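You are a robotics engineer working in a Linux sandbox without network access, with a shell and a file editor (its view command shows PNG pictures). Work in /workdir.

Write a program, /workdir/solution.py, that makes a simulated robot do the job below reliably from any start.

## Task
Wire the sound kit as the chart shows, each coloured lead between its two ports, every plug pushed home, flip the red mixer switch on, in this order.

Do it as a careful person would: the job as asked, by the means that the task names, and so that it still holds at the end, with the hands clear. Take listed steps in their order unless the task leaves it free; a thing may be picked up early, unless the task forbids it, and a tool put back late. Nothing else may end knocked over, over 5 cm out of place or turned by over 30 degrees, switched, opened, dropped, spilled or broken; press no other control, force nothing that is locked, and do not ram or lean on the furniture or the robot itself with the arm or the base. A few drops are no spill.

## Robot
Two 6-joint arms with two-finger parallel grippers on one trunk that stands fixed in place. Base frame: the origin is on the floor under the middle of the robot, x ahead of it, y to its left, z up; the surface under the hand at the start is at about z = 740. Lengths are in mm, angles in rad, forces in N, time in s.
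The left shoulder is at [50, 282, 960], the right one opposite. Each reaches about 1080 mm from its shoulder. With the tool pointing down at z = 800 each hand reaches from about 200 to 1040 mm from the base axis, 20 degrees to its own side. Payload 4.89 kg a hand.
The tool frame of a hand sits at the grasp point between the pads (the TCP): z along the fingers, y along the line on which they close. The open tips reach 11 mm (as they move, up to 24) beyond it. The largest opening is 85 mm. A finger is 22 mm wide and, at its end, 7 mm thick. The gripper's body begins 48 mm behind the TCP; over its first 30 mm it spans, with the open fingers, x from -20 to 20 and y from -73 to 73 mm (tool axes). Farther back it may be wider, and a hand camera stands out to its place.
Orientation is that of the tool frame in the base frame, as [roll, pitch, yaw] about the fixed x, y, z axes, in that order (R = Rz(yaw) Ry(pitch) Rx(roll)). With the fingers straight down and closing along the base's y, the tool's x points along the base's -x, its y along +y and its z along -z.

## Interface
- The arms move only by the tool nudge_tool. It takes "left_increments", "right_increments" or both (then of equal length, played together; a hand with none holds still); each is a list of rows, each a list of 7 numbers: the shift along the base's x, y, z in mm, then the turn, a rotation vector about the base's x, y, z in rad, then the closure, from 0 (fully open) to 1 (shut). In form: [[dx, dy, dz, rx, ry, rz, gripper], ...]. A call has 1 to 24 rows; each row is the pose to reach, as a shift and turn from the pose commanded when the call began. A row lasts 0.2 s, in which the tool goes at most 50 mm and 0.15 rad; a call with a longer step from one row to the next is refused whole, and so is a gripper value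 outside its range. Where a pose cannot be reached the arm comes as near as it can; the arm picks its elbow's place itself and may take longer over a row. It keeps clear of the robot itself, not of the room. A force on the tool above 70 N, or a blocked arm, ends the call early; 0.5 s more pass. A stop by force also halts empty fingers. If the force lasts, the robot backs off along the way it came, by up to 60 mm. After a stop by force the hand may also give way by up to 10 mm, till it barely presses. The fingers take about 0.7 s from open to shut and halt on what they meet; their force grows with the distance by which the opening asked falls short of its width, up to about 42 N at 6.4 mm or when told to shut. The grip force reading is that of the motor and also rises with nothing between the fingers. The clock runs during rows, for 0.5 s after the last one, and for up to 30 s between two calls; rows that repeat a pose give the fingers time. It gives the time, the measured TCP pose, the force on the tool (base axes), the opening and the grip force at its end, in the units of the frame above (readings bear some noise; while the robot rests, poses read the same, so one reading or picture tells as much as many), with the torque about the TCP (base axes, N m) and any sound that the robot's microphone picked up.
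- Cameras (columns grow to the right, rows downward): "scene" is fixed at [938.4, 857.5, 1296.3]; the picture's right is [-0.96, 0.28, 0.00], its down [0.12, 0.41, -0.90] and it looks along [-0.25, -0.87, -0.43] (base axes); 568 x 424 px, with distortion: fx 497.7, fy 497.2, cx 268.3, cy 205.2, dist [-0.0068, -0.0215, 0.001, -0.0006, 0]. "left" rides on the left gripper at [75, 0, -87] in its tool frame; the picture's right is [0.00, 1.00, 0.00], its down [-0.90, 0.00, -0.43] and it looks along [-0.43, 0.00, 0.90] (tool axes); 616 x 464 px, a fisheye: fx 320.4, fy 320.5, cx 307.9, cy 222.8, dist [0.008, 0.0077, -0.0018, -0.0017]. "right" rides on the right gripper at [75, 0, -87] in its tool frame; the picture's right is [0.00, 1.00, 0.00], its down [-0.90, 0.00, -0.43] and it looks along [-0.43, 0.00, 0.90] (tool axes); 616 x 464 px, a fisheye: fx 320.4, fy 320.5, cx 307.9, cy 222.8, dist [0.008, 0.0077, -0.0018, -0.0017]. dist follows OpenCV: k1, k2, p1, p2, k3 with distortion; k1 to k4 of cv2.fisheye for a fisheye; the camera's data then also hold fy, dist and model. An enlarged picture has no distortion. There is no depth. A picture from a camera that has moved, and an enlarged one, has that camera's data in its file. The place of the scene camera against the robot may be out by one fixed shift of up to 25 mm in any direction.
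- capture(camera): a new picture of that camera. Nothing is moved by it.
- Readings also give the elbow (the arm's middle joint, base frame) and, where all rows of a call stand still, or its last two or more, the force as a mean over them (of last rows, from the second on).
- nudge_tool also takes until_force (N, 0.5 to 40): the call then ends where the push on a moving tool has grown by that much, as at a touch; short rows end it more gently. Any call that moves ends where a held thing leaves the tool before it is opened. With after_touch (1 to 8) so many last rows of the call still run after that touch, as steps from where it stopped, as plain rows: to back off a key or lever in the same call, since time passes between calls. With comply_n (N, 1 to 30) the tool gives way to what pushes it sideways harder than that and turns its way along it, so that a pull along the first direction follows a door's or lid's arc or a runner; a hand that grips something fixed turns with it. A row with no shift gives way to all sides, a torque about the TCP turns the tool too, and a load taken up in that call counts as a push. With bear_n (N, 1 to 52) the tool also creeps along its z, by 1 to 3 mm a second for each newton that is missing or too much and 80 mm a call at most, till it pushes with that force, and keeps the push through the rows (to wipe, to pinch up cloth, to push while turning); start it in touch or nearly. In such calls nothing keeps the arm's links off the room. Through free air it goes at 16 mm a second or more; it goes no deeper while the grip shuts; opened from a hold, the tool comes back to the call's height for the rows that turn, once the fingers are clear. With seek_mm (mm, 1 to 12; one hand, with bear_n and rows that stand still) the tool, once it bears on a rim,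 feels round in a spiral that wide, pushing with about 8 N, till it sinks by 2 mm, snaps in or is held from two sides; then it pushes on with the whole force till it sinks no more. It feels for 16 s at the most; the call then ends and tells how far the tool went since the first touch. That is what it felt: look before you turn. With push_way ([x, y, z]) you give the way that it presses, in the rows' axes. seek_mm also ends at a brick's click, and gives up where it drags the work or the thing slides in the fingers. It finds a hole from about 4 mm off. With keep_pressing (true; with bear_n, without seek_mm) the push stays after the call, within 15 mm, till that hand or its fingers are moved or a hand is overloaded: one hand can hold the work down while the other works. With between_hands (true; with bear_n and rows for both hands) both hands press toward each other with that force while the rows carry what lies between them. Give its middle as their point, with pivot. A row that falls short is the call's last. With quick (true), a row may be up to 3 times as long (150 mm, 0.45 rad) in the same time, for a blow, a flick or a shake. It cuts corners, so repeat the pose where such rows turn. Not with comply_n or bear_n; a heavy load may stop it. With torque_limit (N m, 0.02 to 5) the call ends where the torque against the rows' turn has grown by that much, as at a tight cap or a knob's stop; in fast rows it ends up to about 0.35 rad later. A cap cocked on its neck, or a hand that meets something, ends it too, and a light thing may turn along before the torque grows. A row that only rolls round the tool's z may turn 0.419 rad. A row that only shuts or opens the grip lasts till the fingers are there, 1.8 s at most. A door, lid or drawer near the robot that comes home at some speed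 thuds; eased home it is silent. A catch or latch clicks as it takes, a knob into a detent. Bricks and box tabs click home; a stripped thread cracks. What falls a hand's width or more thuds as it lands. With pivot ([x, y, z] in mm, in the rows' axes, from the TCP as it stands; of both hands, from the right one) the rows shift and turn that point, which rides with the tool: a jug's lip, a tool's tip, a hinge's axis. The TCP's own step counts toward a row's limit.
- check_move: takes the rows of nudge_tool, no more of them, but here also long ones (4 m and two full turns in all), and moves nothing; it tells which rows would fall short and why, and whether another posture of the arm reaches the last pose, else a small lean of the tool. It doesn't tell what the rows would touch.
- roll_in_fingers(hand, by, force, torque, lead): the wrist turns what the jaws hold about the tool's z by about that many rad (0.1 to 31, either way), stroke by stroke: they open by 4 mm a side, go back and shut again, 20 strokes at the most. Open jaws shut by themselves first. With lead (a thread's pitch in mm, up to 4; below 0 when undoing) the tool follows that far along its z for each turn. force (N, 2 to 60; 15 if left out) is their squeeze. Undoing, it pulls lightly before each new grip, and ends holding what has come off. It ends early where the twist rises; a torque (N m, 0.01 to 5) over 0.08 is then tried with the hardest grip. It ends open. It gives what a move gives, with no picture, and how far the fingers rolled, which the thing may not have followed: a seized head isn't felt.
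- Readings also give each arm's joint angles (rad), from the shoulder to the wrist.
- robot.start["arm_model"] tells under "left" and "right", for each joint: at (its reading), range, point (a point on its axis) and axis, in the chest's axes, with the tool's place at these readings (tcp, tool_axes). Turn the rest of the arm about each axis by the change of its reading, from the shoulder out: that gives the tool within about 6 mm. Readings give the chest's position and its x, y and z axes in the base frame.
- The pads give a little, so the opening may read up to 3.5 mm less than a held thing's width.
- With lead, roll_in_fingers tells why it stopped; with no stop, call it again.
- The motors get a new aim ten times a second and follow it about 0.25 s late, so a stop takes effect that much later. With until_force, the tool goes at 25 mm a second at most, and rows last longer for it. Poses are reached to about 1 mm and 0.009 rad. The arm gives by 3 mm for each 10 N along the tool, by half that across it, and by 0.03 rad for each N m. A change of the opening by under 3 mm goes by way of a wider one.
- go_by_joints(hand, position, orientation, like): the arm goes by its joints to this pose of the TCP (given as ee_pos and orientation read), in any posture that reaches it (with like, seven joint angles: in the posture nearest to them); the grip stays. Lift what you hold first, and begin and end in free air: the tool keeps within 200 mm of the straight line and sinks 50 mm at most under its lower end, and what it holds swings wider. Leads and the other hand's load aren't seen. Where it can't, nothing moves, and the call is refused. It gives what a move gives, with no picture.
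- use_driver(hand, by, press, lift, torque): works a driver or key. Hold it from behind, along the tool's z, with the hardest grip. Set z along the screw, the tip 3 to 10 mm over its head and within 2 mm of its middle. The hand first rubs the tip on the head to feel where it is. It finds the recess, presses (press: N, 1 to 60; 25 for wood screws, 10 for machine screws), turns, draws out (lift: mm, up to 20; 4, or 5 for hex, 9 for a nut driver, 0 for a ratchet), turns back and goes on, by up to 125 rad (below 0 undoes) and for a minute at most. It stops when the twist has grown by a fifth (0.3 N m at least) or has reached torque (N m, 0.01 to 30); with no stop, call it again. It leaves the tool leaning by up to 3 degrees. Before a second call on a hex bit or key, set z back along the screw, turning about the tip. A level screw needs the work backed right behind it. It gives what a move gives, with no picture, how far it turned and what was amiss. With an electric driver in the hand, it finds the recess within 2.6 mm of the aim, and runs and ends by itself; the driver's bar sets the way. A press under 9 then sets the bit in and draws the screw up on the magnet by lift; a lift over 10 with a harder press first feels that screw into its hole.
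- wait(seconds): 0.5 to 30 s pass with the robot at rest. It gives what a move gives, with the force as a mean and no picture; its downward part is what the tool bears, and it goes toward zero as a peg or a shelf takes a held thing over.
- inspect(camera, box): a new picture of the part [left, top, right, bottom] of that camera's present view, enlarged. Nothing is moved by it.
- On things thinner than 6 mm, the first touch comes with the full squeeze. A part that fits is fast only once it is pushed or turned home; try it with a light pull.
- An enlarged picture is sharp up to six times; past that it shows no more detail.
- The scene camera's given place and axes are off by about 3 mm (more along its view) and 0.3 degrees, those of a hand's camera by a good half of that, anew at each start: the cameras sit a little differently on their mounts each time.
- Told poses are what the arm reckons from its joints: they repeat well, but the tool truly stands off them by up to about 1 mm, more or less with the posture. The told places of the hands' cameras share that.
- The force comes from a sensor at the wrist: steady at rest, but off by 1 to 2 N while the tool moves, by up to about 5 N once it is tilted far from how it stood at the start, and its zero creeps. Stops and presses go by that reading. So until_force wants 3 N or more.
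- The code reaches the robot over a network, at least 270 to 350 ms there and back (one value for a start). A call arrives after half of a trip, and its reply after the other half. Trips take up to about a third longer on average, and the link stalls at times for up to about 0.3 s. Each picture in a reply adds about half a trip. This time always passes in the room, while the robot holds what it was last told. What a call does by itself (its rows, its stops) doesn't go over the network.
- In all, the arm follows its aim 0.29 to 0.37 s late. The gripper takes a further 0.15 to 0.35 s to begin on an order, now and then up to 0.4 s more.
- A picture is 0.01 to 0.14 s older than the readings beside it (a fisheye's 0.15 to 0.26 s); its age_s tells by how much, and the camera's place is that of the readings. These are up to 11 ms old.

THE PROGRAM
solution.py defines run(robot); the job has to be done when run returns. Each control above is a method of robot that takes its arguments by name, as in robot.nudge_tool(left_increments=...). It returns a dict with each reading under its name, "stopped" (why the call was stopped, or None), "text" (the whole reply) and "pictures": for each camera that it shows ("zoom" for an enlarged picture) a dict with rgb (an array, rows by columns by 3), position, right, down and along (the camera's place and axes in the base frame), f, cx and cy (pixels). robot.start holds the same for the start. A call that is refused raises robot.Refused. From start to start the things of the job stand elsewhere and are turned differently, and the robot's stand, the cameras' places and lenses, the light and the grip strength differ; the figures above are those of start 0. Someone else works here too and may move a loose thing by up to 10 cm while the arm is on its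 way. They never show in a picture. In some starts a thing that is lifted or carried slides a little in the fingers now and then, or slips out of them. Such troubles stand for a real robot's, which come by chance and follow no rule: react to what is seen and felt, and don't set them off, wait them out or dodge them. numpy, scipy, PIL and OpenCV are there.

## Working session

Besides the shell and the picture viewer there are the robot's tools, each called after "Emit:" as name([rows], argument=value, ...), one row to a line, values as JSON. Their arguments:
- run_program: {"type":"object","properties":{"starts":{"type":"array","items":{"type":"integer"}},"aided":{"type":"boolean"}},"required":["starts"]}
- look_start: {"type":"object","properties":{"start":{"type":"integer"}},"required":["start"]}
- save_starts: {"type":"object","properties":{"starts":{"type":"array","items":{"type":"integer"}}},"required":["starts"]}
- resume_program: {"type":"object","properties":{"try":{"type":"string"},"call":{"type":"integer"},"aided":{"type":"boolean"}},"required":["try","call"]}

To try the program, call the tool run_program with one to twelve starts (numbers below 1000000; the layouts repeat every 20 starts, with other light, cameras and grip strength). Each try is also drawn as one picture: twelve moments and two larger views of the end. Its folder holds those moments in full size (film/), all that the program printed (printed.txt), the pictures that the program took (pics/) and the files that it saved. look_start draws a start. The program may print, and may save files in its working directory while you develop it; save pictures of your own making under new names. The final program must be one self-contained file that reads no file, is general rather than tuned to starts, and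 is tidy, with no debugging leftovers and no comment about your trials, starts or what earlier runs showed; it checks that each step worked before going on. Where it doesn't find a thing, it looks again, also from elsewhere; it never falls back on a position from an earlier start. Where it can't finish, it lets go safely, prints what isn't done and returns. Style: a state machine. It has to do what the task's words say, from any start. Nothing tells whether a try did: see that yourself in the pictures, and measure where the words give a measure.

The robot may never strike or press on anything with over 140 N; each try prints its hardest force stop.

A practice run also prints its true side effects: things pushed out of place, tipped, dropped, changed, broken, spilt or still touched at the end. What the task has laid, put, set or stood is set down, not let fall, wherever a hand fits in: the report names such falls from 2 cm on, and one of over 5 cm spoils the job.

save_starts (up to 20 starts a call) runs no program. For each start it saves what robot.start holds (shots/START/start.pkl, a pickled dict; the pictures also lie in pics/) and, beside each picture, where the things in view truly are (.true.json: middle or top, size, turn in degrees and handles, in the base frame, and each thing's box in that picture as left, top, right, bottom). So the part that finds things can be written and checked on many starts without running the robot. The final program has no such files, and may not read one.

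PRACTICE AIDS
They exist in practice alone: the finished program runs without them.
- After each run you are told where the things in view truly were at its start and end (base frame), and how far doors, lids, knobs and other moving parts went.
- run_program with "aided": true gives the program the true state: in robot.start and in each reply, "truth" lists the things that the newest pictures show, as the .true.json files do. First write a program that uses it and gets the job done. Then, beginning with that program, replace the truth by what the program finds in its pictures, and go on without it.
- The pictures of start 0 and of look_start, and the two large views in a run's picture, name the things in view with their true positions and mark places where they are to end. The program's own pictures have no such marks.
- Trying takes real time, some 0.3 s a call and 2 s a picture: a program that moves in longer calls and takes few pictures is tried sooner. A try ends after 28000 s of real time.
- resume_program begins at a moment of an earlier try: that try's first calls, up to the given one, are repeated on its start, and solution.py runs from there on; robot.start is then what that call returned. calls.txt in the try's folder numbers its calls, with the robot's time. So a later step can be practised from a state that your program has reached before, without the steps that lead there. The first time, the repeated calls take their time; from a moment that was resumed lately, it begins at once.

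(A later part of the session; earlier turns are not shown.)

View /workdir/tmp/m.png

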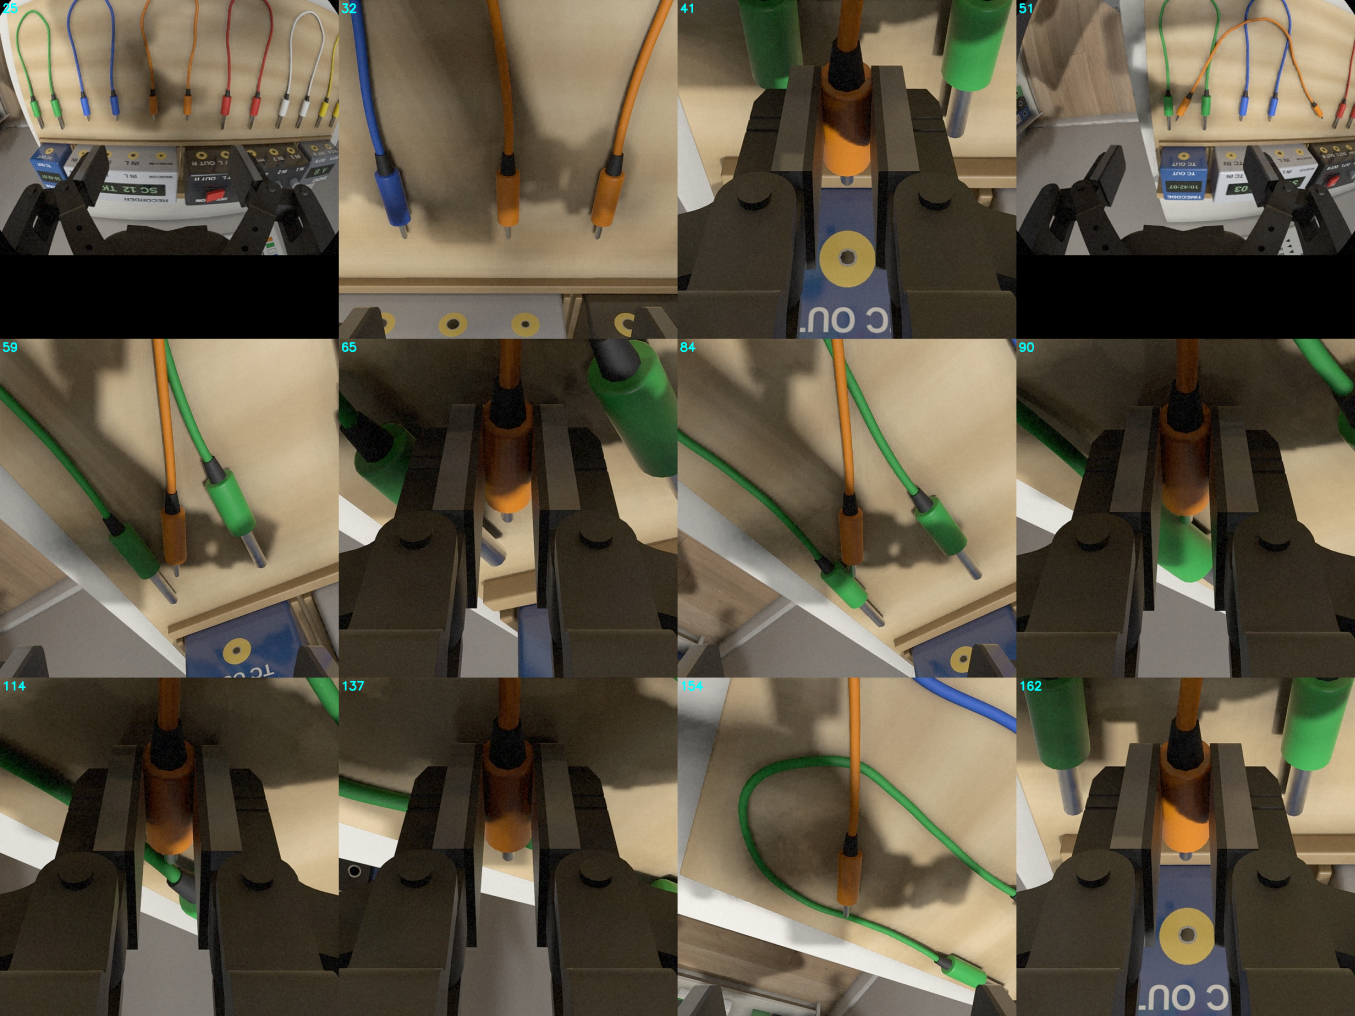

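```bash
cd /workdir && ls && wc -l src/*.py && md5sum solution.py
```

```text
build.py
cam0.py
dbg.py
lib.py
lib0.py
mkresume.py
mont.py
pics
runs
shots
solution.py
src
start0
summ.py
tmp
   82 src/a_head.py
   82 src/b_view.py
  191 src/c_kit.py
  265 src/d_plug.py
   98 src/e_hand.py
  474 src/f_job.py
 1192 total
fd096e32cc20724a3552924686c40df6  solution.py
```

```bash
cd /workdir && cat src/d_plug.py
```

```text
# ---------------------------------------------------------------- plugs and leads

class Plug:
    """A plug's pose: the point where its pin leaves the body, and the way it points."""

    def __init__(self, colour, front, way):
        self.colour, self.front, self.way = colour, np.array(front, float), unit(way)
        self.radius, self.pin = RADIUS[colour], PIN[colour]

    def at(self, along):
        return self.front + np.multiply.outer(along, self.way)

    def frame(self):
        right = unit(np.cross(self.way, UP))
        return Frame(self.front, np.array([right, self.way, np.cross(right, self.way)]))

    def shifted(self, along, pitch):
        """This plug slid along its axis and rocked about the middle of the grip."""
        way = np.array([0, np.cos(pitch), np.sin(pitch)])
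        return Plug(self.colour, [0, along - 20, 0] + 20 * way, way).out_of(self.frame())

    def into(self, frame):
        return Plug(self.colour, frame.local(self.front), frame.axes @ self.way)

    def out_of(self, frame):
        return Plug(self.colour, frame.world(self.front), self.way @ frame.axes)

    def distance(self, points, first=-BODY - BOOT, last=0.0):
        along = np.clip((points - self.front) @ self.way, first, last)
        return np.linalg.norm(points - self.at(along), axis=-1)


def lead_place(view, kit, colour):
    """About where along the row a lead lies."""
    local = grid((-40, 640, 2), (-190, -30, 2), 4)
    paint = likeness(view.sample(kit.world(local)), colour)
    cord = np.maximum(paint - ndimage.grey_opening(paint, 11), 0).sum(1)
    return local[ndimage.gaussian_filter1d(cord, 20, mode="constant").argmax(), 0, 0]


def spot_plugs(view, kit, colour, hidden):
    """What looks like a lying plug of this colour, as (score, plug), the best first."""
    radius = RADIUS[colour]
    points = kit.world(grid((-150, 740, 1.5), (-380, 0, 1.5), radius))
    rgb = view.sample(points)
    paint = likeness(rgb, colour)
    for plug in hidden:
        paint[plug_shadow(view, plug, points)] = 0
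    light = rgb.mean(-1)
    # A patch that is far larger than a plug, or runs out of the picture, is the table or a wall.
    patches, _ = ndimage.label(ndimage.binary_opening((paint > 0.4) | (light < 1), np.ones((6, 6))))
    paint[(patches > 0) & (np.bincount(patches.ravel())[patches] > 1500)] = 0
    dark = np.clip(1.4 - 2 * light / (cv2.blur(light, (15, 15)) + 1), 0, 1)
    offsets = grid((-39, 39, 1.5), (-39, 39, 1.5))
    angles, scores = np.radians(np.arange(0, 360, 10)), []
    for angle in angles:
        along = offsets @ [np.sin(angle), np.cos(angle)]
        side = abs(offsets @ [np.cos(angle), -np.sin(angle)])
        body, flanks, nose, boot, cord = ((part / part.sum()).astype(np.float32) for part in (
            (abs(along) < 14) & (side < radius - 0.5),
            (abs(along) < 14) & (abs(side - radius - 5) < 2),
            (abs(along - 24) < 4) & (side < radius),
            (abs(along + 22) < 3) & (side < 3),
            (abs(along + 34) < 5) & (side < 2.5)))
        score = cv2.filter2D(paint, -1, body - 0.6 * flanks - 0.4 * nose - 0.2 * boot)
        ends = cv2.filter2D(dark, -1, boot) + cv2.filter2D(paint, -1, cord)
        scores.append(score * (0.6 + 0.25 * ends))
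    best, angle = np.max(scores, 0), angles[np.argmax(scores, 0)]
    peaks = np.argwhere((best == ndimage.maximum_filter(best, 15)) & (best > 0.3))
    plugs = []
    for i, j in sorted(peaks, key=lambda peak: -best[tuple(peak)])[:4]:
        way = np.array([np.sin(angle[i, j]), np.cos(angle[i, j]), 0]) @ kit.axes
        plugs.append((best[i, j], Plug(colour, points[i, j] + way * BODY / 2, way)))
        log('   spot', colour, kit.local(plugs[-1][1].front).round(), np.degrees(angle[i, j]).round(), best[i, j].round(2))  #DBG
    return plugs


def plug_shadow(view, plug, points):
    """Which of these points of a level plane lie behind the plug's body in the view."""
    return plug.distance(view.onto_level(points, plug.front[2]), -BODY - 4, 8) < plug.radius + 6


def outline(plug, eye):
    """Points on the body's outline as seen from eye, in its own frame, and the way out at each."""
    x, along, z = plug.frame().local(eye)
    facing, half = np.arctan2(z, x), np.arccos(min(plug.radius / np.hypot(x, z), 1))
    sight = np.array([x, along, z])

    def rim(angles, radius, place):
        return np.stack([radius * np.cos(angles), place + 0 * angles, radius * np.sin(angles)], -1)

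    points, outward = [], []
    for angle in (facing - half, facing + half):
        places = np.linspace(2 - BODY, -2, 12)
        points.append(rim(np.full(12, angle), plug.radius, places))
        outward.append(rim(np.full(12, angle), 1, 0))
    arc = np.linspace(-1.15, 1.15, 13)
    for place, end in ((0, 1), (-BODY, -1)):
        end_shows = (along - place) * end > 0
        angles = facing + (np.pi + arc[abs(arc) > 0.6] if end_shows else arc)
        points.append(rim(angles, plug.radius - 0.2, place - 0.1 * end))
        normal = np.cross(sight - points[-1], rim(angles + np.pi / 2, 1, 0))
        outward.append(unit(normal) * np.sign(normal[:, 1:2] * end + 1e-9))
        if end_shows and end < 0:
            points.append(rim(facing + arc[2:-2], BOOT_RADIUS, place))
            normal = np.cross(sight - points[-1], rim(facing + arc[2:-2] + np.pi / 2, 1, 0))
            outward.append(-unit(normal) * np.sign(normal[:, 1:2] + 1e-9))
    return np.vstack(points), np.vstack(outward)


def find_edges(view, plug, reach):
    """Points of the outline, whether each shows an edge within reach, that edge and its normal."""
    frame = plug.frame()
    points, outward = outline(plug, view.position)
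    step, margin = 0.1, 20
    ticks = np.arange(-reach - margin * step, reach + (margin + 0.5) * step, step)
    across = unit(np.cross(outward, points - frame.local(view.position)))
    rays = points[:, None] + ticks[:, None] * outward[:, None]
    rgb = np.mean([view.sample(frame.world(rays + shift * across[:, None]))
                   for shift in (-0.4, -0.2, 0, 0.2, 0.4)], 0)
    slope = np.linalg.norm(ndimage.gaussian_filter1d(np.sqrt(rgb + 4), 2, 1, order=1), axis=-1)
    slope = slope[:, margin:-margin] / step
    paint = ndimage.uniform_filter1d(likeness(rgb, plug.colour), 12, 1)
    border = paint[:, margin - 13:-margin - 13] * (1 - 0.85 * paint[:, margin + 11:11 - margin])
    peak = slope == ndimage.maximum_filter1d(slope, 7, 1)
    peak[:, [0, -1]] = False
    boot = np.hypot(points[:, 0], points[:, 2]) < BOOT_RADIUS + 0.1
    light = ndimage.uniform_filter1d(rgb[boot].max(-1), 8, 1)
    peak[boot] &= light[:, margin + 8:8 - margin] < 0.55 * light[:, margin - 8:-margin - 8]
    score = peak * (slope > 0.5) * np.sqrt(np.minimum(slope, 3)) * (border + 0.25 / reach ** 2)
    edge = ticks[margin + score.argmax(1)]
    return (points, score.max(1) > 0.2, frame.world(points + edge[:, None] * outward),
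            outward @ frame.axes)


def fit_plug(views, start, spread, reach=5.0, held=False):
    """The plug's pose from its outline, and the share of it that the pictures bear out.

    spread: how far it may be from start to the right, ahead, up, in yaw and in pitch.
    Between the pads only the ends of the body show.
    """
    base, spread, x = start.frame(), np.array(spread, float), np.zeros(5)

    def posed(x):
        right, ahead, up, yaw, pitch = x * spread
        way = np.array([np.sin(yaw) * np.cos(pitch), np.cos(yaw) * np.cos(pitch), np.sin(pitch)])
        middle = np.array([right, ahead - BODY / 2, up])
        return Plug(start.colour, middle + way * BODY / 2, way).out_of(base)

    for reach in (reach, reach * 0.6, 1.6, 1.1, 0.9):
        parts = [find_edges(view, posed(x), reach) for view in views]
        eyes = np.vstack([np.tile(view.position, (len(part[0]), 1))
                          for view, part in zip(views, parts)])
        points, found, edges, outward = (np.concatenate(column) for column in zip(*parts))
        ends = (points[:, 1] > -1) | (points[:, 1] < 1 - BODY)
        found &= ends | (not held)
        sight = unit(edges - eyes)
        normals = unit(outward - sight * np.sum(outward * sight, 1, keepdims=True))

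        def gaps(x):
            return np.sum((posed(x).frame().world(points) - edges) * normals, 1)

        def misfit(x):
            gap = gaps(x)[found] / (0.15 + 0.12 * reach)
            return np.append(np.sign(gap) * np.sqrt(np.log1p(gap ** 2)), x)

        x = optimize.least_squares(misfit, x, max_nfev=15).x
    plug, agree = posed(x), found & (abs(gaps(x)) < 0.45)
    skin = plug.frame().world(grid((-3, 3, 3), (4 - BODY, -3, 2), plug.radius - 1))
    painted = np.mean([likeness(view.sample(skin), plug.colour) for view in views])
    return plug, min(agree[ends].mean(), 1 if held else agree[~ends].mean(), 2 * painted)


def fit_held_plug(view, expected):
    """The plug between the pads, where it was gripped or wherever it has slid, and its share."""
    plug, share = fit_plug([view], expected, [1.2, 1.2, 0.5, 0.01, 0.03], 2, held=True)
    if share < 0.8:
        fits = [fit_plug([view], expected.shifted(along, pitch), [1.2, 4, 2, 0.01, 0.12], 3.5, True)
                for along in (0, -5, 5, -10, 10) for pitch in (0, -0.2, 0.2)]
        tip = expected.at(20)
        slid = max(fits, key=lambda fit: fit[1] - np.linalg.norm(fit[0].at(20) - tip) / 200)
        if slid[1] >= 0.8:
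            return slid
    return plug, share


def lead_caught(view, plug):
    """Whether another lead lies on the held plug, between the pads."""
    rgb = view.sample(plug.frame().world(grid((-5, 5, 0.5), (-27, -10, 0.5), plug.radius)))
    own = likeness(rgb, plug.colour)
    log('  caught', view.index, max(np.mean(likeness(rgb, colour) - own > 0.5) for colour in TINT).round(2))  #DBG
    return any(np.mean(likeness(rgb, colour) - own > 0.5) > 0.12 for colour in TINT)


def pale_ground(view, plug):
    """Where the picture shows broad white or grey, against which a white lead is lost."""
    small = cv2.resize(view.rgb, None, fx=0.25, fy=0.25, interpolation=cv2.INTER_AREA)
    tint = tint_of(small)
    size = int(18 * view.focal[0] / np.linalg.norm(view.position - plug.front) / 4) | 1
    disc = cv2.getStructuringElement(cv2.MORPH_ELLIPSE, (size, size))
    pale = cv2.morphologyEx((tint[..., 2] - tint[..., 0] > 0.04).astype(np.float32),
                            cv2.MORPH_OPEN, disc)
    return cv2.resize(cv2.dilate(pale, np.ones((5, 5))), view.rgb.shape[1::-1])


def find_clutter(views, plug, board_z):
    """Points around a plug where all views, the first from above, show another lead."""
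    local = grid((-56, 56, 2), (-110, 44, 2), (3, 41, 2)).reshape(-1, 3)
    points = Frame([*plug.front[:2], board_z], level_axes(plug.way)).world(local)
    seen = [view.sample(points) for view in views]
    solid = np.zeros(len(points), bool)
    for colour in TINT:
        like = [likeness(rgb, colour) for rgb in seen]
        if colour == "white":
            pale = [view.sample(points, pale_ground(view, plug)) for view in views]
            like = [like[0] - pale[0], *np.maximum(like[1:], pale[1:])]
        shown = np.min(like, 0) > 0.4
        if colour == plug.colour:
            shown &= (abs(local[:, 0]) > plug.radius + 6) & (local[:, 1] > -BODY - BOOT)
        solid |= shown
    return points[solid & (plug.distance(points, -BODY - BOOT, plug.pin) > plug.radius + 2)]


def crowding(clutter, point, axes, opening):
    """How much clutter the open fingers meet on their way down to a pose."""
    along, across, _ = abs(Frame(point, axes.T).local(clutter)).T
    return np.sum((along < 13) & (across < opening / 2 + 7))


def plan_landing(plug, clutter, point, axes, least_slide):
    """How far behind the grip the fingers come down clear of other leads, and how wide open."""
    ahead = level_axes(plug.way)[1]

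    def cost(plan):
        slide, opening = plan
        return (crowding(clutter, point - slide * ahead, axes, opening)
                + 0.1 * crowding(clutter, point, axes, opening) + 0.15 * slide - 0.8 * opening)

    openings = 2 * plug.radius + 13, 2 * plug.radius + 8
    return min(itertools.product(range(least_slide, 55, 3), openings), key=cost)


def covered_length(plug, clutter):
    """How far a plug has to be drawn back to come out from under other leads."""
    across, along, _ = plug.frame().local(clutter).T
    over = along[(abs(across) < plug.radius + 2) & (along > -BODY - BOOT) & (along < plug.pin)]
    return min(plug.pin + 6 - np.percentile(over, 10), 70) if len(over) > 12 else 0.0


def gap_to_face(view, kit, port, colour):
    """How far the plug in a port stands off the face, and that plug (None if it isn't seen)."""
    ring = locate_port(view, kit, port, 0.35)
    face = port if ring is None else ring
    fits = []
    for out in (0, 7, 14, 21):
        start = Plug(colour, face - out * kit.axes[1], kit.axes[1])
        fits.append(fit_plug([view], start, [1, 3, 0.2, 0.02, 0.01], 4))
        if fits[-1][1] > 0.6:
            break
    plug, share = max(fits, key=lambda fit: fit[1])
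    gap = (face - plug.front) @ kit.axes[1]
    log(f'  gap #{view.index} {colour} {gap:.1f} share {share:.2f} ring', None if ring is None else (kit.axes @ (face - port)).round(1))  #DBG
    return gap, (plug if share > 0.35 else None)
```

```bash
cd /workdir && cat src/f_job.py
```

```text
# ---------------------------------------------------------------- the job

TILT = 20.0                     # lean of the fingers, which keeps the gripper off the devices
GRIP_BACK = 26.0                # from a plug's front back to the TCP
CARRY_HEIGHT, SAFE_HEIGHT = 54.0, 130.0
HELD_TILTS = 5.0, 35.0          # leans of the fingers with which a plug can go in
MOST_PULL = 10.0                # N on a lead; much more would drag the kit along
HOME_PUSH = 14.5                # N on a plug, well over its friction in the port
MOST_PUSH = 22.0                # N on a plug; much more would shift the kit
HOME_GAP = 1.3                  # the most that a plug which is home seems to stand off the face
PARKED = np.array([330.0, -480.0, 1120.0])
LOOKOUTS = np.array([[500.0, 50.0, 1180.0], [700.0, 200.0, 1150.0], [600.0, -100.0, 1150.0]])


class GiveUp(Exception):
    pass


def report(job, what, plug, view, share):  #DBG
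    k = job.kit; w = k.axes @ plug.way  #DBG
    line = f'  {what} #{view.index} {plug.colour} {k.local(plug.front).round(1)} yaw {np.degrees(np.arctan2(w[0], w[1])):.1f} pitch {np.degrees(np.arcsin(w[2])):.1f} share {share:.2f}'  #DBG
    ts = [t for t in PICS[view.index]['truth'] or [] if t['name'] == plug.colour + ' plug']  #DBG
    if ts:  #DBG
        c = plug.at((plug.pin - 40) / 2); t = min(ts, key=lambda t: np.linalg.norm(t['centre'] - c))  #DBG
        line += f" | err {(k.axes @ (c - t['centre'])).round(1)} tilt {t.get('tilt')}"  #DBG
    PICS[view.index].update(kit=(k.origin, k.axes), plug=(plug.colour, plug.front, plug.way), what=what)  #DBG
    log(line)  #DBG
#DBG
#DBG
class Job:
    """The state machine: each state does one step, checks it and gives the next state."""

    def __init__(self, robot):
        self.robot, self.hand, self.tries = robot, Hand(robot, "left"), collections.Counter()
        self.overviews = [View(picture) for picture in robot.start["pictures"].values()]
        self.kit = self.ports = self.wiring = None
        self.places, self.order, self.false_plugs = {}, [], []
        self.port = self.plug = self.survey = self.clutter = self.held = None
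        self.home, self.snapped, self.checked, self.switched_on = set(), set(), set(), False

    def run(self):
        state, ending = self.park_right_hand, False
        while state:
            TAG[0] = state.__name__; log(f'{self.hand.reply["clock"]:.0f}', TAG[0], self.port, len(PICS), CALLS[0])  #DBG
            try:
                state = state()
            except (GiveUp, ValueError, self.robot.Refused) as trouble:
                print("Stopped:", trouble)
                state, ending = None if ending else self.finish, True
        self.tell()

    def tell(self):
        loose = [port + 1 for port in range(len(PORT_U)) if port not in self.home]
        if loose:
            print("Not done: no plug is home in ports", loose, "(from the left).")
        if not self.switched_on:
            print("Not done: the mixer is not switched on.")
        if self.switched_on and not loose:
            print("All plugs are home and the mixer is on.")

    # ------------------------------------------------------------ helpers

    def attempt(self, what, most):
        """Count a try at something, from 0; give up when the allowed ones are spent."""
        self.tries[what] += 1
        if self.tries[what] > most:
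            raise GiveUp("could not " + what)
        return self.tries[what] - 1

    def option(self, what, options):
        """The next way of trying something."""
        return options[self.attempt(what, len(options))]

    def set_back(self, what, colour, patience):
        """Count a setback, so that the next try differs; after many, the other leads go first."""
        self.tries[what] += 1
        if self.tries[what] % patience == 0:
            self.order.sort(key=colour.__eq__)
        return self.follow_kit

    def facing(self, yaw=0.0, tilt=TILT):
        return tool_axes(turn(UP * np.radians(yaw)) @ self.kit.axes[1], tilt)

    def height(self, point):
        return point[2] - self.kit.origin[2]

    def above(self, point, height):
        return np.array([*point[:2], self.kit.origin[2] + height])

    def travel(self, to, axes, height=SAFE_HEIGHT):
        """Take the empty hand somewhere, over the top of everything."""
        hand = self.hand
        if self.height(hand.aim) < height - 35:
            hand.move(self.above(hand.aim, height), rest=0)
        path = [self.above(hand.aim, height)] if self.height(hand.aim) < height - 5 else []
        path += [(self.above(to, height), axes)] if self.height(to) < height - 5 else []
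        if not hand.move(*path, (to, axes), opening=85.0, step=45, rest=3):
            self.attempt("move the arm freely", 6)

    def grasp_pose(self, plug, tilt):
        """The tool's pose with the pads on the plug's body and the tips just off the ground."""
        point, lean = plug.at(-GRIP_BACK), np.radians(tilt)
        tips = 24 * np.cos(lean) + 11 * np.sin(lean)
        ground = min(self.height(point) - plug.radius + 2, 0)
        height = max(ground + 1.2, self.height(point) - 9.3) + tips
        return self.above(point, height), tool_axes(plug.way, tilt)

    def take_hold(self):
        """Shut the fingers; True if they hold the plug's body, whose pose in them is noted."""
        self.hand.grip(0)
        log('  grip', self.hand.width, self.hand.force.round(1))  #DBG
        held = self.plug.into(self.hand.tool())
        self.held = Plug(held.colour, held.front * [1, 0, 1], held.way * [1, 0, 1])
        return self.holds_body()

    def holds_body(self):
        return abs(self.hand.width - 2 * self.plug.radius) < 1.3

    def let_go(self):
        """Open and back away. Handling one lead may tug at others, so earlier checks lapse."""
        self.hand.grip(2 * self.plug.radius + 11)
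        self.held, self.checked = None, set()
        self.hand.move(self.hand.aim - 45 * self.hand.aim_axes[:, 2], step=15, rest=0)

    def held_tilt(self):
        """The lean of the fingers at which the held plug is level."""
        return np.degrees(np.arcsin(self.held.way[2]))

    def look_at_grip(self):
        """A picture of the held plug, and where that should be."""
        view = self.hand.look(self.held.out_of(self.hand.tool()).front, 85)
        return view, self.held.out_of(view.tool)

    def port_pose(self):
        """The tool's pose at which the held plug is home in its port."""
        axes = self.facing(0, self.held_tilt())
        return self.ports[self.port] - axes @ self.held.front, axes

    def pin_depth(self):
        """How far the held plug's pin is in the port."""
        tip = self.held.out_of(self.hand.tool()).at(self.plug.pin)
        return (tip - self.ports[self.port]) @ self.kit.axes[1]

    def plug_in(self, port):
        return Plug(self.wiring[port], self.ports[port], self.kit.axes[1])

    # ------------------------------------------------------------ states: the kit

    def park_right_hand(self):
        Hand(self.robot, "right").move(PARKED, step=45, rest=0)
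        return self.find_board

    def find_board(self):
        lookout = self.option("find the board", [None, *LOOKOUTS])
        if lookout is not None:
            self.hand.move(np.append(self.hand.aim[:2], lookout[2]),
                           (lookout, tool_axes(lookout, 0)), step=45, rest=3)
            self.overviews.append(self.hand.look())
        self.kit = guess_kit(self.overviews)
        return self.find_ports if self.kit else self.find_board

    def find_ports(self):
        attempt = self.attempt("find the ports", 12)
        self.travel(self.kit.world([(291, 220, 360)[attempt % 3], -130, 200]), self.facing())
        view = self.hand.look()
        kit = match_ports(view, self.kit)
        if kit is None:
            return self.find_board if attempt % 3 == 2 else self.find_ports
        self.kit, self.hand.wood = kit, wood_tint(view, kit)
        return self.measure_kit

    def measure_kit(self):
        hand, shift = self.hand, self.option("measure the kit", (0, 25, -25))
        views = [hand.look()]
        for u, n, yaw, tilt in [(545, -90, -30, 20), (430, -90, 35, 20), (330, -110, 0, 0),
                                (250, -70, 0, 45), (140, -100, -30, 25), (25, -90, 25, 20)]:
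            self.travel(self.kit.world([u + shift + 72 * np.tan(np.radians(yaw)), n, SAFE_HEIGHT]),
                        self.facing(yaw, tilt))
            views.append(hand.look(self.kit.world([u, 0, PORT_HEIGHT]), 130))
        fit = adjust_kit(views, self.kit)
        if fit is None:
            return self.find_ports
        hand.mount_error, self.kit, self.ports = fit
        self.places = {colour: lead_place(views[0], self.kit, colour) for colour in TINT}
        log('  places', self.places)  #DBG
        return self.read_chart

    def read_chart(self):
        place = self.option("read the chart", [(290, -100, 300), (250, -130, 250), (330, -60, 330),
                                               (290, -160, 340)])
        self.travel(self.kit.world(place), self.facing(0, 65))
        self.wiring = read_chart(self.hand.look(self.kit.world([290, 230, 160]), 150), self.kit)
        if self.wiring is None:
            return self.read_chart

        def turn_of(colour):
            """Each lead moves into room that those before it have left."""
            goal = np.mean([u for u, c in zip(PORT_U, self.wiring) if c == colour])
            return -goal if goal > self.places[colour] else goal

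        self.order = sorted(TINT, key=turn_of)
        return self.choose_plug

    def follow_kit(self):
        """After a surprise, see whether the whole kit has been moved."""
        self.travel(self.kit.world([291, -130, 200]), self.facing())
        kit = match_ports(self.hand.look(), self.kit)
        if kit is not None:
            kit.origin[2] = self.kit.origin[2]
            ports = kit.world(self.kit.local(self.ports))
            log('  kit moved', np.linalg.norm(ports - self.ports, axis=1).max().round(1))  #DBG
            if np.linalg.norm(ports - self.ports, axis=1).max() > 8:
                self.kit, self.ports = kit, ports
        return self.choose_plug

    # ------------------------------------------------------------ states: one plug

    def choose_plug(self):
        empty = [port for port in range(len(PORT_U)) if port not in self.home]
        if not empty:
            return self.check_wiring
        colour = min((self.wiring[port] for port in empty), key=self.order.index)
        ports = [port for port in empty if self.wiring[port] == colour]
        self.attempt(f"plug in the {colour} lead", 24)
        u, n = [(0, -110), (-70, -160), (70, -130), (0, -230)][self.tries["misses"] % 4]
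        self.travel(self.kit.world([np.clip(self.places[colour] + u, 60, 580), n, 170]),
                    self.facing(0, 5))
        self.survey = self.hand.look()
        spots = spot_plugs(self.survey, self.kit, colour, map(self.plug_in, self.home))
        spots = [(score, plug) for score, plug in spots
                 if not any(other.colour == colour and other.distance(plug.at(-15)) < 8
                            for other in self.false_plugs)]
        plugs = [plug for score, plug in spots[:len(ports)] if score > 0.7 * spots[0][0]]
        if not plugs:
            self.false_plugs = []
            return self.set_back("misses", colour, 4)
        places = [self.kit.local(plug.front)[0] for plug in plugs]
        # The plug on the side of the ports leads; if that snagged, the other one does.
        if (np.mean(PORT_U[ports]) > np.mean(places)) != self.tries["snags", colour] % 2:
            self.plug, self.port = plugs[np.argmax(places)], ports[-1]
        else:
            self.plug, self.port = plugs[np.argmin(places)], ports[0]
        return self.measure_plug

    def measure_plug(self):
        plug, views = self.plug, []
        right, ahead, _ = self.kit.axes @ plug.way
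        yaw = np.clip(np.degrees(np.arctan2(-right, ahead)), -75, 75)
        frame = Frame(self.above(plug.at(-GRIP_BACK), 0), level_axes(self.facing(yaw)[:, 2]))
        for *place, tilt in [(40, 32, 112, 5), (-45, -85, 102, TILT), (0, 0, 102, TILT)]:
            self.travel(frame.world(place), self.facing(yaw, tilt), 102 if views else SAFE_HEIGHT)
            views.append(self.hand.look(plug.at(-25), 130))
        fits = []
        for lift in (0, -9, 12, 25):
            front = self.survey.onto_level(plug.front, plug.front[2] + lift)
            fits.append(fit_plug(views, Plug(plug.colour, front, plug.way), [5, 5, 4, 0.2, 0.15]))
            if fits[-1][1] > 0.7:
                break
        self.plug, share = max(fits, key=lambda fit: fit[1])
        report(self, 'lying', self.plug, views[-1], share)  #DBG
        if share < 0.35:
            self.false_plugs.append(plug)
            return self.set_back("misses", plug.colour, 4)
        self.places[plug.colour] = self.kit.local(self.plug.front)[0]
        self.false_plugs, self.tries["misses"] = [], 0
        self.clutter = find_clutter(views, self.plug, self.kit.origin[2])
        return self.grasp

    def grasp(self):
        """Come down where no other lead is in the way, slide along to the body and grip it."""
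        hand, plug = self.hand, self.plug
        point, axes = self.grasp_pose(plug, TILT)
        over_devices = self.kit.local(point + axes @ hand.camera.origin)[1] > -45
        if over_devices or not hand.can_reach(point, axes):
            point, axes = self.grasp_pose(plug, 0)
        least_slide = (0, 0, 21, 42)[self.tries["retakes"] % 4]
        slide, opening = plan_landing(plug, self.clutter, point, axes, least_slide)
        ahead, lift = level_axes(plug.way)[1], 4 * UP
        landing = point - slide * ahead + lift
        log(f'  plan ({slide}, {opening}) hits', crowding(self.clutter, landing - 4 * UP, axes, opening), 'direct', crowding(self.clutter, point, axes, opening))  #DBG
        hand.move((self.above(landing, 102), axes), landing - 50 * axes[:, 2], opening=opening)
        if not hand.move(landing, point + lift, point, step=5, until_force=8):
            log('  blocked', hand.force.round(1), (level_axes(plug.way) @ (hand.position - point)).round(1))  #DBG
            # Something lies beside the body, so take the plug by its boot.
            boot = point - 24 * ahead
            hand.move(hand.aim + lift, boot + lift, boot, step=5, until_force=8)
        if not self.take_hold():
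            return self.lay_down if hand.is_empty() else self.pull_aside
        crowded = slide or crowding(self.clutter, point, axes, opening)
        return self.pull_aside if crowded and lead_caught(*self.look_at_grip()) else self.carry

    def pull_aside(self):
        """Move a plug that is not cleanly held a little, to where there is more room."""
        hand, (right, ahead, _) = self.hand, level_axes(self.plug.way)
        point, axes = self.grasp_pose(self.plug, TILT)
        shifts = [30 * (np.sin(angle) * right - np.cos(angle) * ahead)
                  for angle in np.radians([0, 45, -45, 90, -90])]
        shift = min(shifts, key=lambda shift: crowding(self.clutter, point + shift, axes, 27)
                    + 2 * shift @ self.kit.axes[1])
        log('  aside', (level_axes(self.plug.way) @ shift).round())  #DBG
        hand.move(hand.aim + 5 * UP, hand.aim + 5 * UP + shift, step=5, until_force=MOST_PULL)
        return self.lay_down

    def carry(self):
        """Draw the plug out from under other leads and take it before its port."""
        hand, kit, plug = self.hand, self.kit, self.plug
        back = max(covered_length(plug, self.clutter), kit.local(plug.at(plug.pin))[1] + 8, 0)
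        clear = hand.aim + 5 * UP * (self.height(plug.front) < 20)
        drawn = clear - back * level_axes(plug.way)[1]
        axes = self.facing(0, np.clip(self.held_tilt(), *HELD_TILTS))
        point = self.ports[self.port] - 62 * kit.axes[1] - axes @ self.held.front
        over = point + (CARRY_HEIGHT - PORT_HEIGHT) * UP
        arrived = hand.move(clear, drawn, np.append(drawn[:2], over[2]), (over, axes), point,
                            step=20, rest=3, until_force=MOST_PULL)
        log('  carried', round(back), hand.width, hand.force.round(1), arrived or 'STOP ' + hand.reply['stopped'])  #DBG
        if arrived and self.holds_body():
            return self.line_up
        if not hand.is_empty():
            self.tries["snags", plug.colour] += 1
            hand.move(hand.aim + np.clip(clear - hand.aim, -20, 20) * [1, 1, 0], step=10)
        return self.lay_down

    def line_up(self):
        """See how the plug sits in the fingers and where the port is."""
        kit, doubts = self.kit, self.attempt(f"line up at port {self.port + 1}", 9)
        view, expected = self.look_at_grip()
        plug, share = fit_held_plug(view, expected)
        report(self, 'held', plug, view, share)  #DBG
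        log('  slid', (expected.frame().local(plug.at(-20)) + [0, 20, 0]).round(1), round(np.degrees(np.arcsin(plug.into(view.tool).way[2])) - self.held_tilt(), 1))  #DBG
        self.held = plug.into(view.tool)
        port = locate_port(view, kit, self.ports[self.port], 0.5)
        log('  ring', None if port is None else (kit.axes @ (port - self.ports[self.port])).round(1))  #DBG
        if port is not None:
            self.ports[self.port] = port
        room = (self.ports[self.port] - self.port_pose()[0]) @ kit.axes[1]
        sits_well = HELD_TILTS[0] < self.held_tilt() < HELD_TILTS[1] and 21 < room < 36
        sure = share > 0.75 and port is not None
        if sits_well and (sure or doubts % 3 == 2) and not (doubts < 4 and lead_caught(view, plug)):
            return self.enter_port
        return self.lay_down

    def enter_port(self):
        """Bring the pin into the port, feeling for it if it meets the rim."""
        hand, into, pin = self.hand, self.kit.axes[1], self.plug.pin
        point, axes = self.port_pose()
        hand.move((point - (pin + 6) * into, axes), step=5, until_force=7)
        hand.sounds = ""
        free = hand.move(point - (pin - 9) * into, step=1.0, until_force=7, rest=0)
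        log('  entry', free, round(self.pin_depth(), 1), (self.kit.axes @ (hand.position - point)).round(1), (self.kit.axes @ hand.force).round(1))  #DBG
        if not free and self.holds_body():
            hand.seek(into, 15)
            log('  seek', round(self.pin_depth(), 1), (self.kit.axes @ (hand.position - point)).round(1), (self.kit.axes @ hand.force).round(1), hand.reply['stopped'])  #DBG
        return self.push_home if self.pin_depth() > 5 or not self.holds_body() else self.lay_down

    def push_home(self):
        """Push till the plug has snapped in, and on from there till it bears on the face."""
        hand, into = self.hand, self.kit.axes[1]
        if self.holds_body():
            hand.move(hand.aim + into * max(self.plug.pin - self.pin_depth() + 3, 0), step=3,
                      until_force=20)
        for _ in range(8):
            push = -hand.force @ into
            log('  push', round(self.pin_depth() - self.plug.pin, 1), (self.kit.axes @ hand.force).round(1), hand.sounds)  #DBG
            if push > (HOME_PUSH if "snap" in hand.sounds else MOST_PUSH) or not self.holds_body():
                break
            hand.move(hand.aim + 1.5 * into, rest=1)
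        if "snap" in hand.sounds:
            self.snapped.add(self.port)
            self.tries["retakes"] = 0
        elif self.holds_body() and self.port not in self.snapped:
            return self.lay_down
        hand.move(hand.aim + into * ((hand.position - hand.aim) @ into + 1), rest=1)
        self.let_go()
        return self.check_plug

    def check_plug(self):
        """Look whether the plug stands against the face; where it is hidden, its snap counts."""
        kit, port, colour = self.kit, self.ports[self.port], self.wiring[self.port]
        self.home.add(self.port)
        for side, height in [(0, 95), (25, 110)]:
            self.travel(self.above(port + [side, -38, 0] @ kit.axes, height), self.facing(), 95)
            view = self.hand.look(port - 15 * kit.axes[1], 70)
            gap, self.plug = gap_to_face(view, kit, port, colour)
            if self.plug and gap < HOME_GAP + self.tries[f"seat plug {self.port + 1}"]:
                return self.choose_plug
        hidden = not self.plug and locate_port(view, kit, port, 0.85) is None
        if hidden and self.port in self.snapped:
            return self.choose_plug
        self.home.discard(self.port)
        if not self.plug or gap > 5:
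            self.snapped.discard(self.port)
        self.places[colour] = PORT_U[self.port]
        return self.regrip if self.plug else self.follow_kit

    def regrip(self):
        """Take hold again of a plug that is in its port but not home."""
        hand, plug = self.hand, self.plug
        self.attempt(f"seat plug {self.port + 1}", 3)
        point, axes = self.grasp_pose(plug, TILT)
        hand.move((point - 45 * axes[:, 2], axes), opening=2 * plug.radius + 11, rest=4)
        hand.move(point, step=5, until_force=8)
        hand.sounds = ""
        self.take_hold()
        return self.push_home

    def lay_down(self):
        """Draw what the fingers hold clear of the ports, set it on the board and let go."""
        hand, kit = self.hand, self.kit
        self.places[self.plug.colour] = kit.local(hand.position)[0]
        if not hand.is_empty():
            back = kit.local(hand.aim)[1] + 85
            if back > 0 and not hand.move(hand.aim - back * kit.axes[1], step=5, until_force=18):
                if self.pin_depth() > 0:
                    self.let_go()
                    return self.check_plug
            hand.move(self.above(hand.aim, 27), step=5, until_force=8)
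        self.let_go()
        return self.set_back("retakes", self.plug.colour, 8)

    # ------------------------------------------------------------ states: the end

    def check_wiring(self):
        """Look over all plugs once more; one that seems loose gets a close look."""
        hand, kit = self.hand, self.kit
        for group in np.arange(len(PORT_U))[::-1].reshape(4, 3).tolist():
            ports = [port for port in group if port not in self.checked]
            if not ports:
                continue
            middle = self.ports[ports].mean(0)
            self.travel(middle + [0, -20, 100] @ kit.axes, self.facing())
            view = hand.look(middle - 15 * kit.axes[1], 150)
            for port in ports:
                self.checked.add(port)
                gap, plug = gap_to_face(view, kit, self.ports[port], self.wiring[port])
                if not plug or gap > HOME_GAP:
                    self.port = port
                    return self.check_plug
        return self.switch_on

    def switch_on(self):
        """Look at the rocker, and press its raised end till it lies the other way."""
        hand, kit, views = self.hand, self.kit, []
        shift = self.option("switch the mixer on", (0, 0, 25, -25, 0))
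        for n, z, tilt in [(-70, SAFE_HEIGHT, 45), (40, 160, 15)]:
            self.travel(kit.world([260 + shift, n, z]), self.facing(0, tilt))
            views.append(hand.look(kit.world([260, 45, 85]), 110))
        rocker = find_rocker(views, kit)
        if rocker is None:
            return self.switch_on
        middle, slope = rocker
        if slope < -0.05:
            self.switched_on = True
            return self.finish
        point = middle + [15, 2, 26.3] @ kit.axes
        hand.move((point + 25 * UP, self.facing()), opening=0, rest=6)
        hand.sounds = ""  #DBG
        hand.move(point - 6 * UP, step=1.5, until_force=10)
        log('  press', (hand.position - point).round(1), hand.force.round(1), hand.sounds)  #DBG
        hand.move(point + 40 * UP)
        return self.switch_on

    def finish(self):
        if self.held is not None:
            self.lay_down()
        if self.kit is not None:
            self.travel(self.kit.world([290, -200, 300]), self.facing())


def run(robot):
    job = Job(robot)  #DBG
    try: job.run()  #DBG
    finally: pickle.dump(PICS, open('out.pkl', 'wb')); pickle.dump({k: (v.origin, v.axes) if k == 'kit' and v else v for k, v in dict(kit=job.kit, ports=job.ports, mount=job.hand.mount_error, wood=job.hand.wood, wiring=job.wiring, order=job.order).items()}, open('state.pkl', 'wb'))  #DBG
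    return  #DBG
    Job(robot).run()
```

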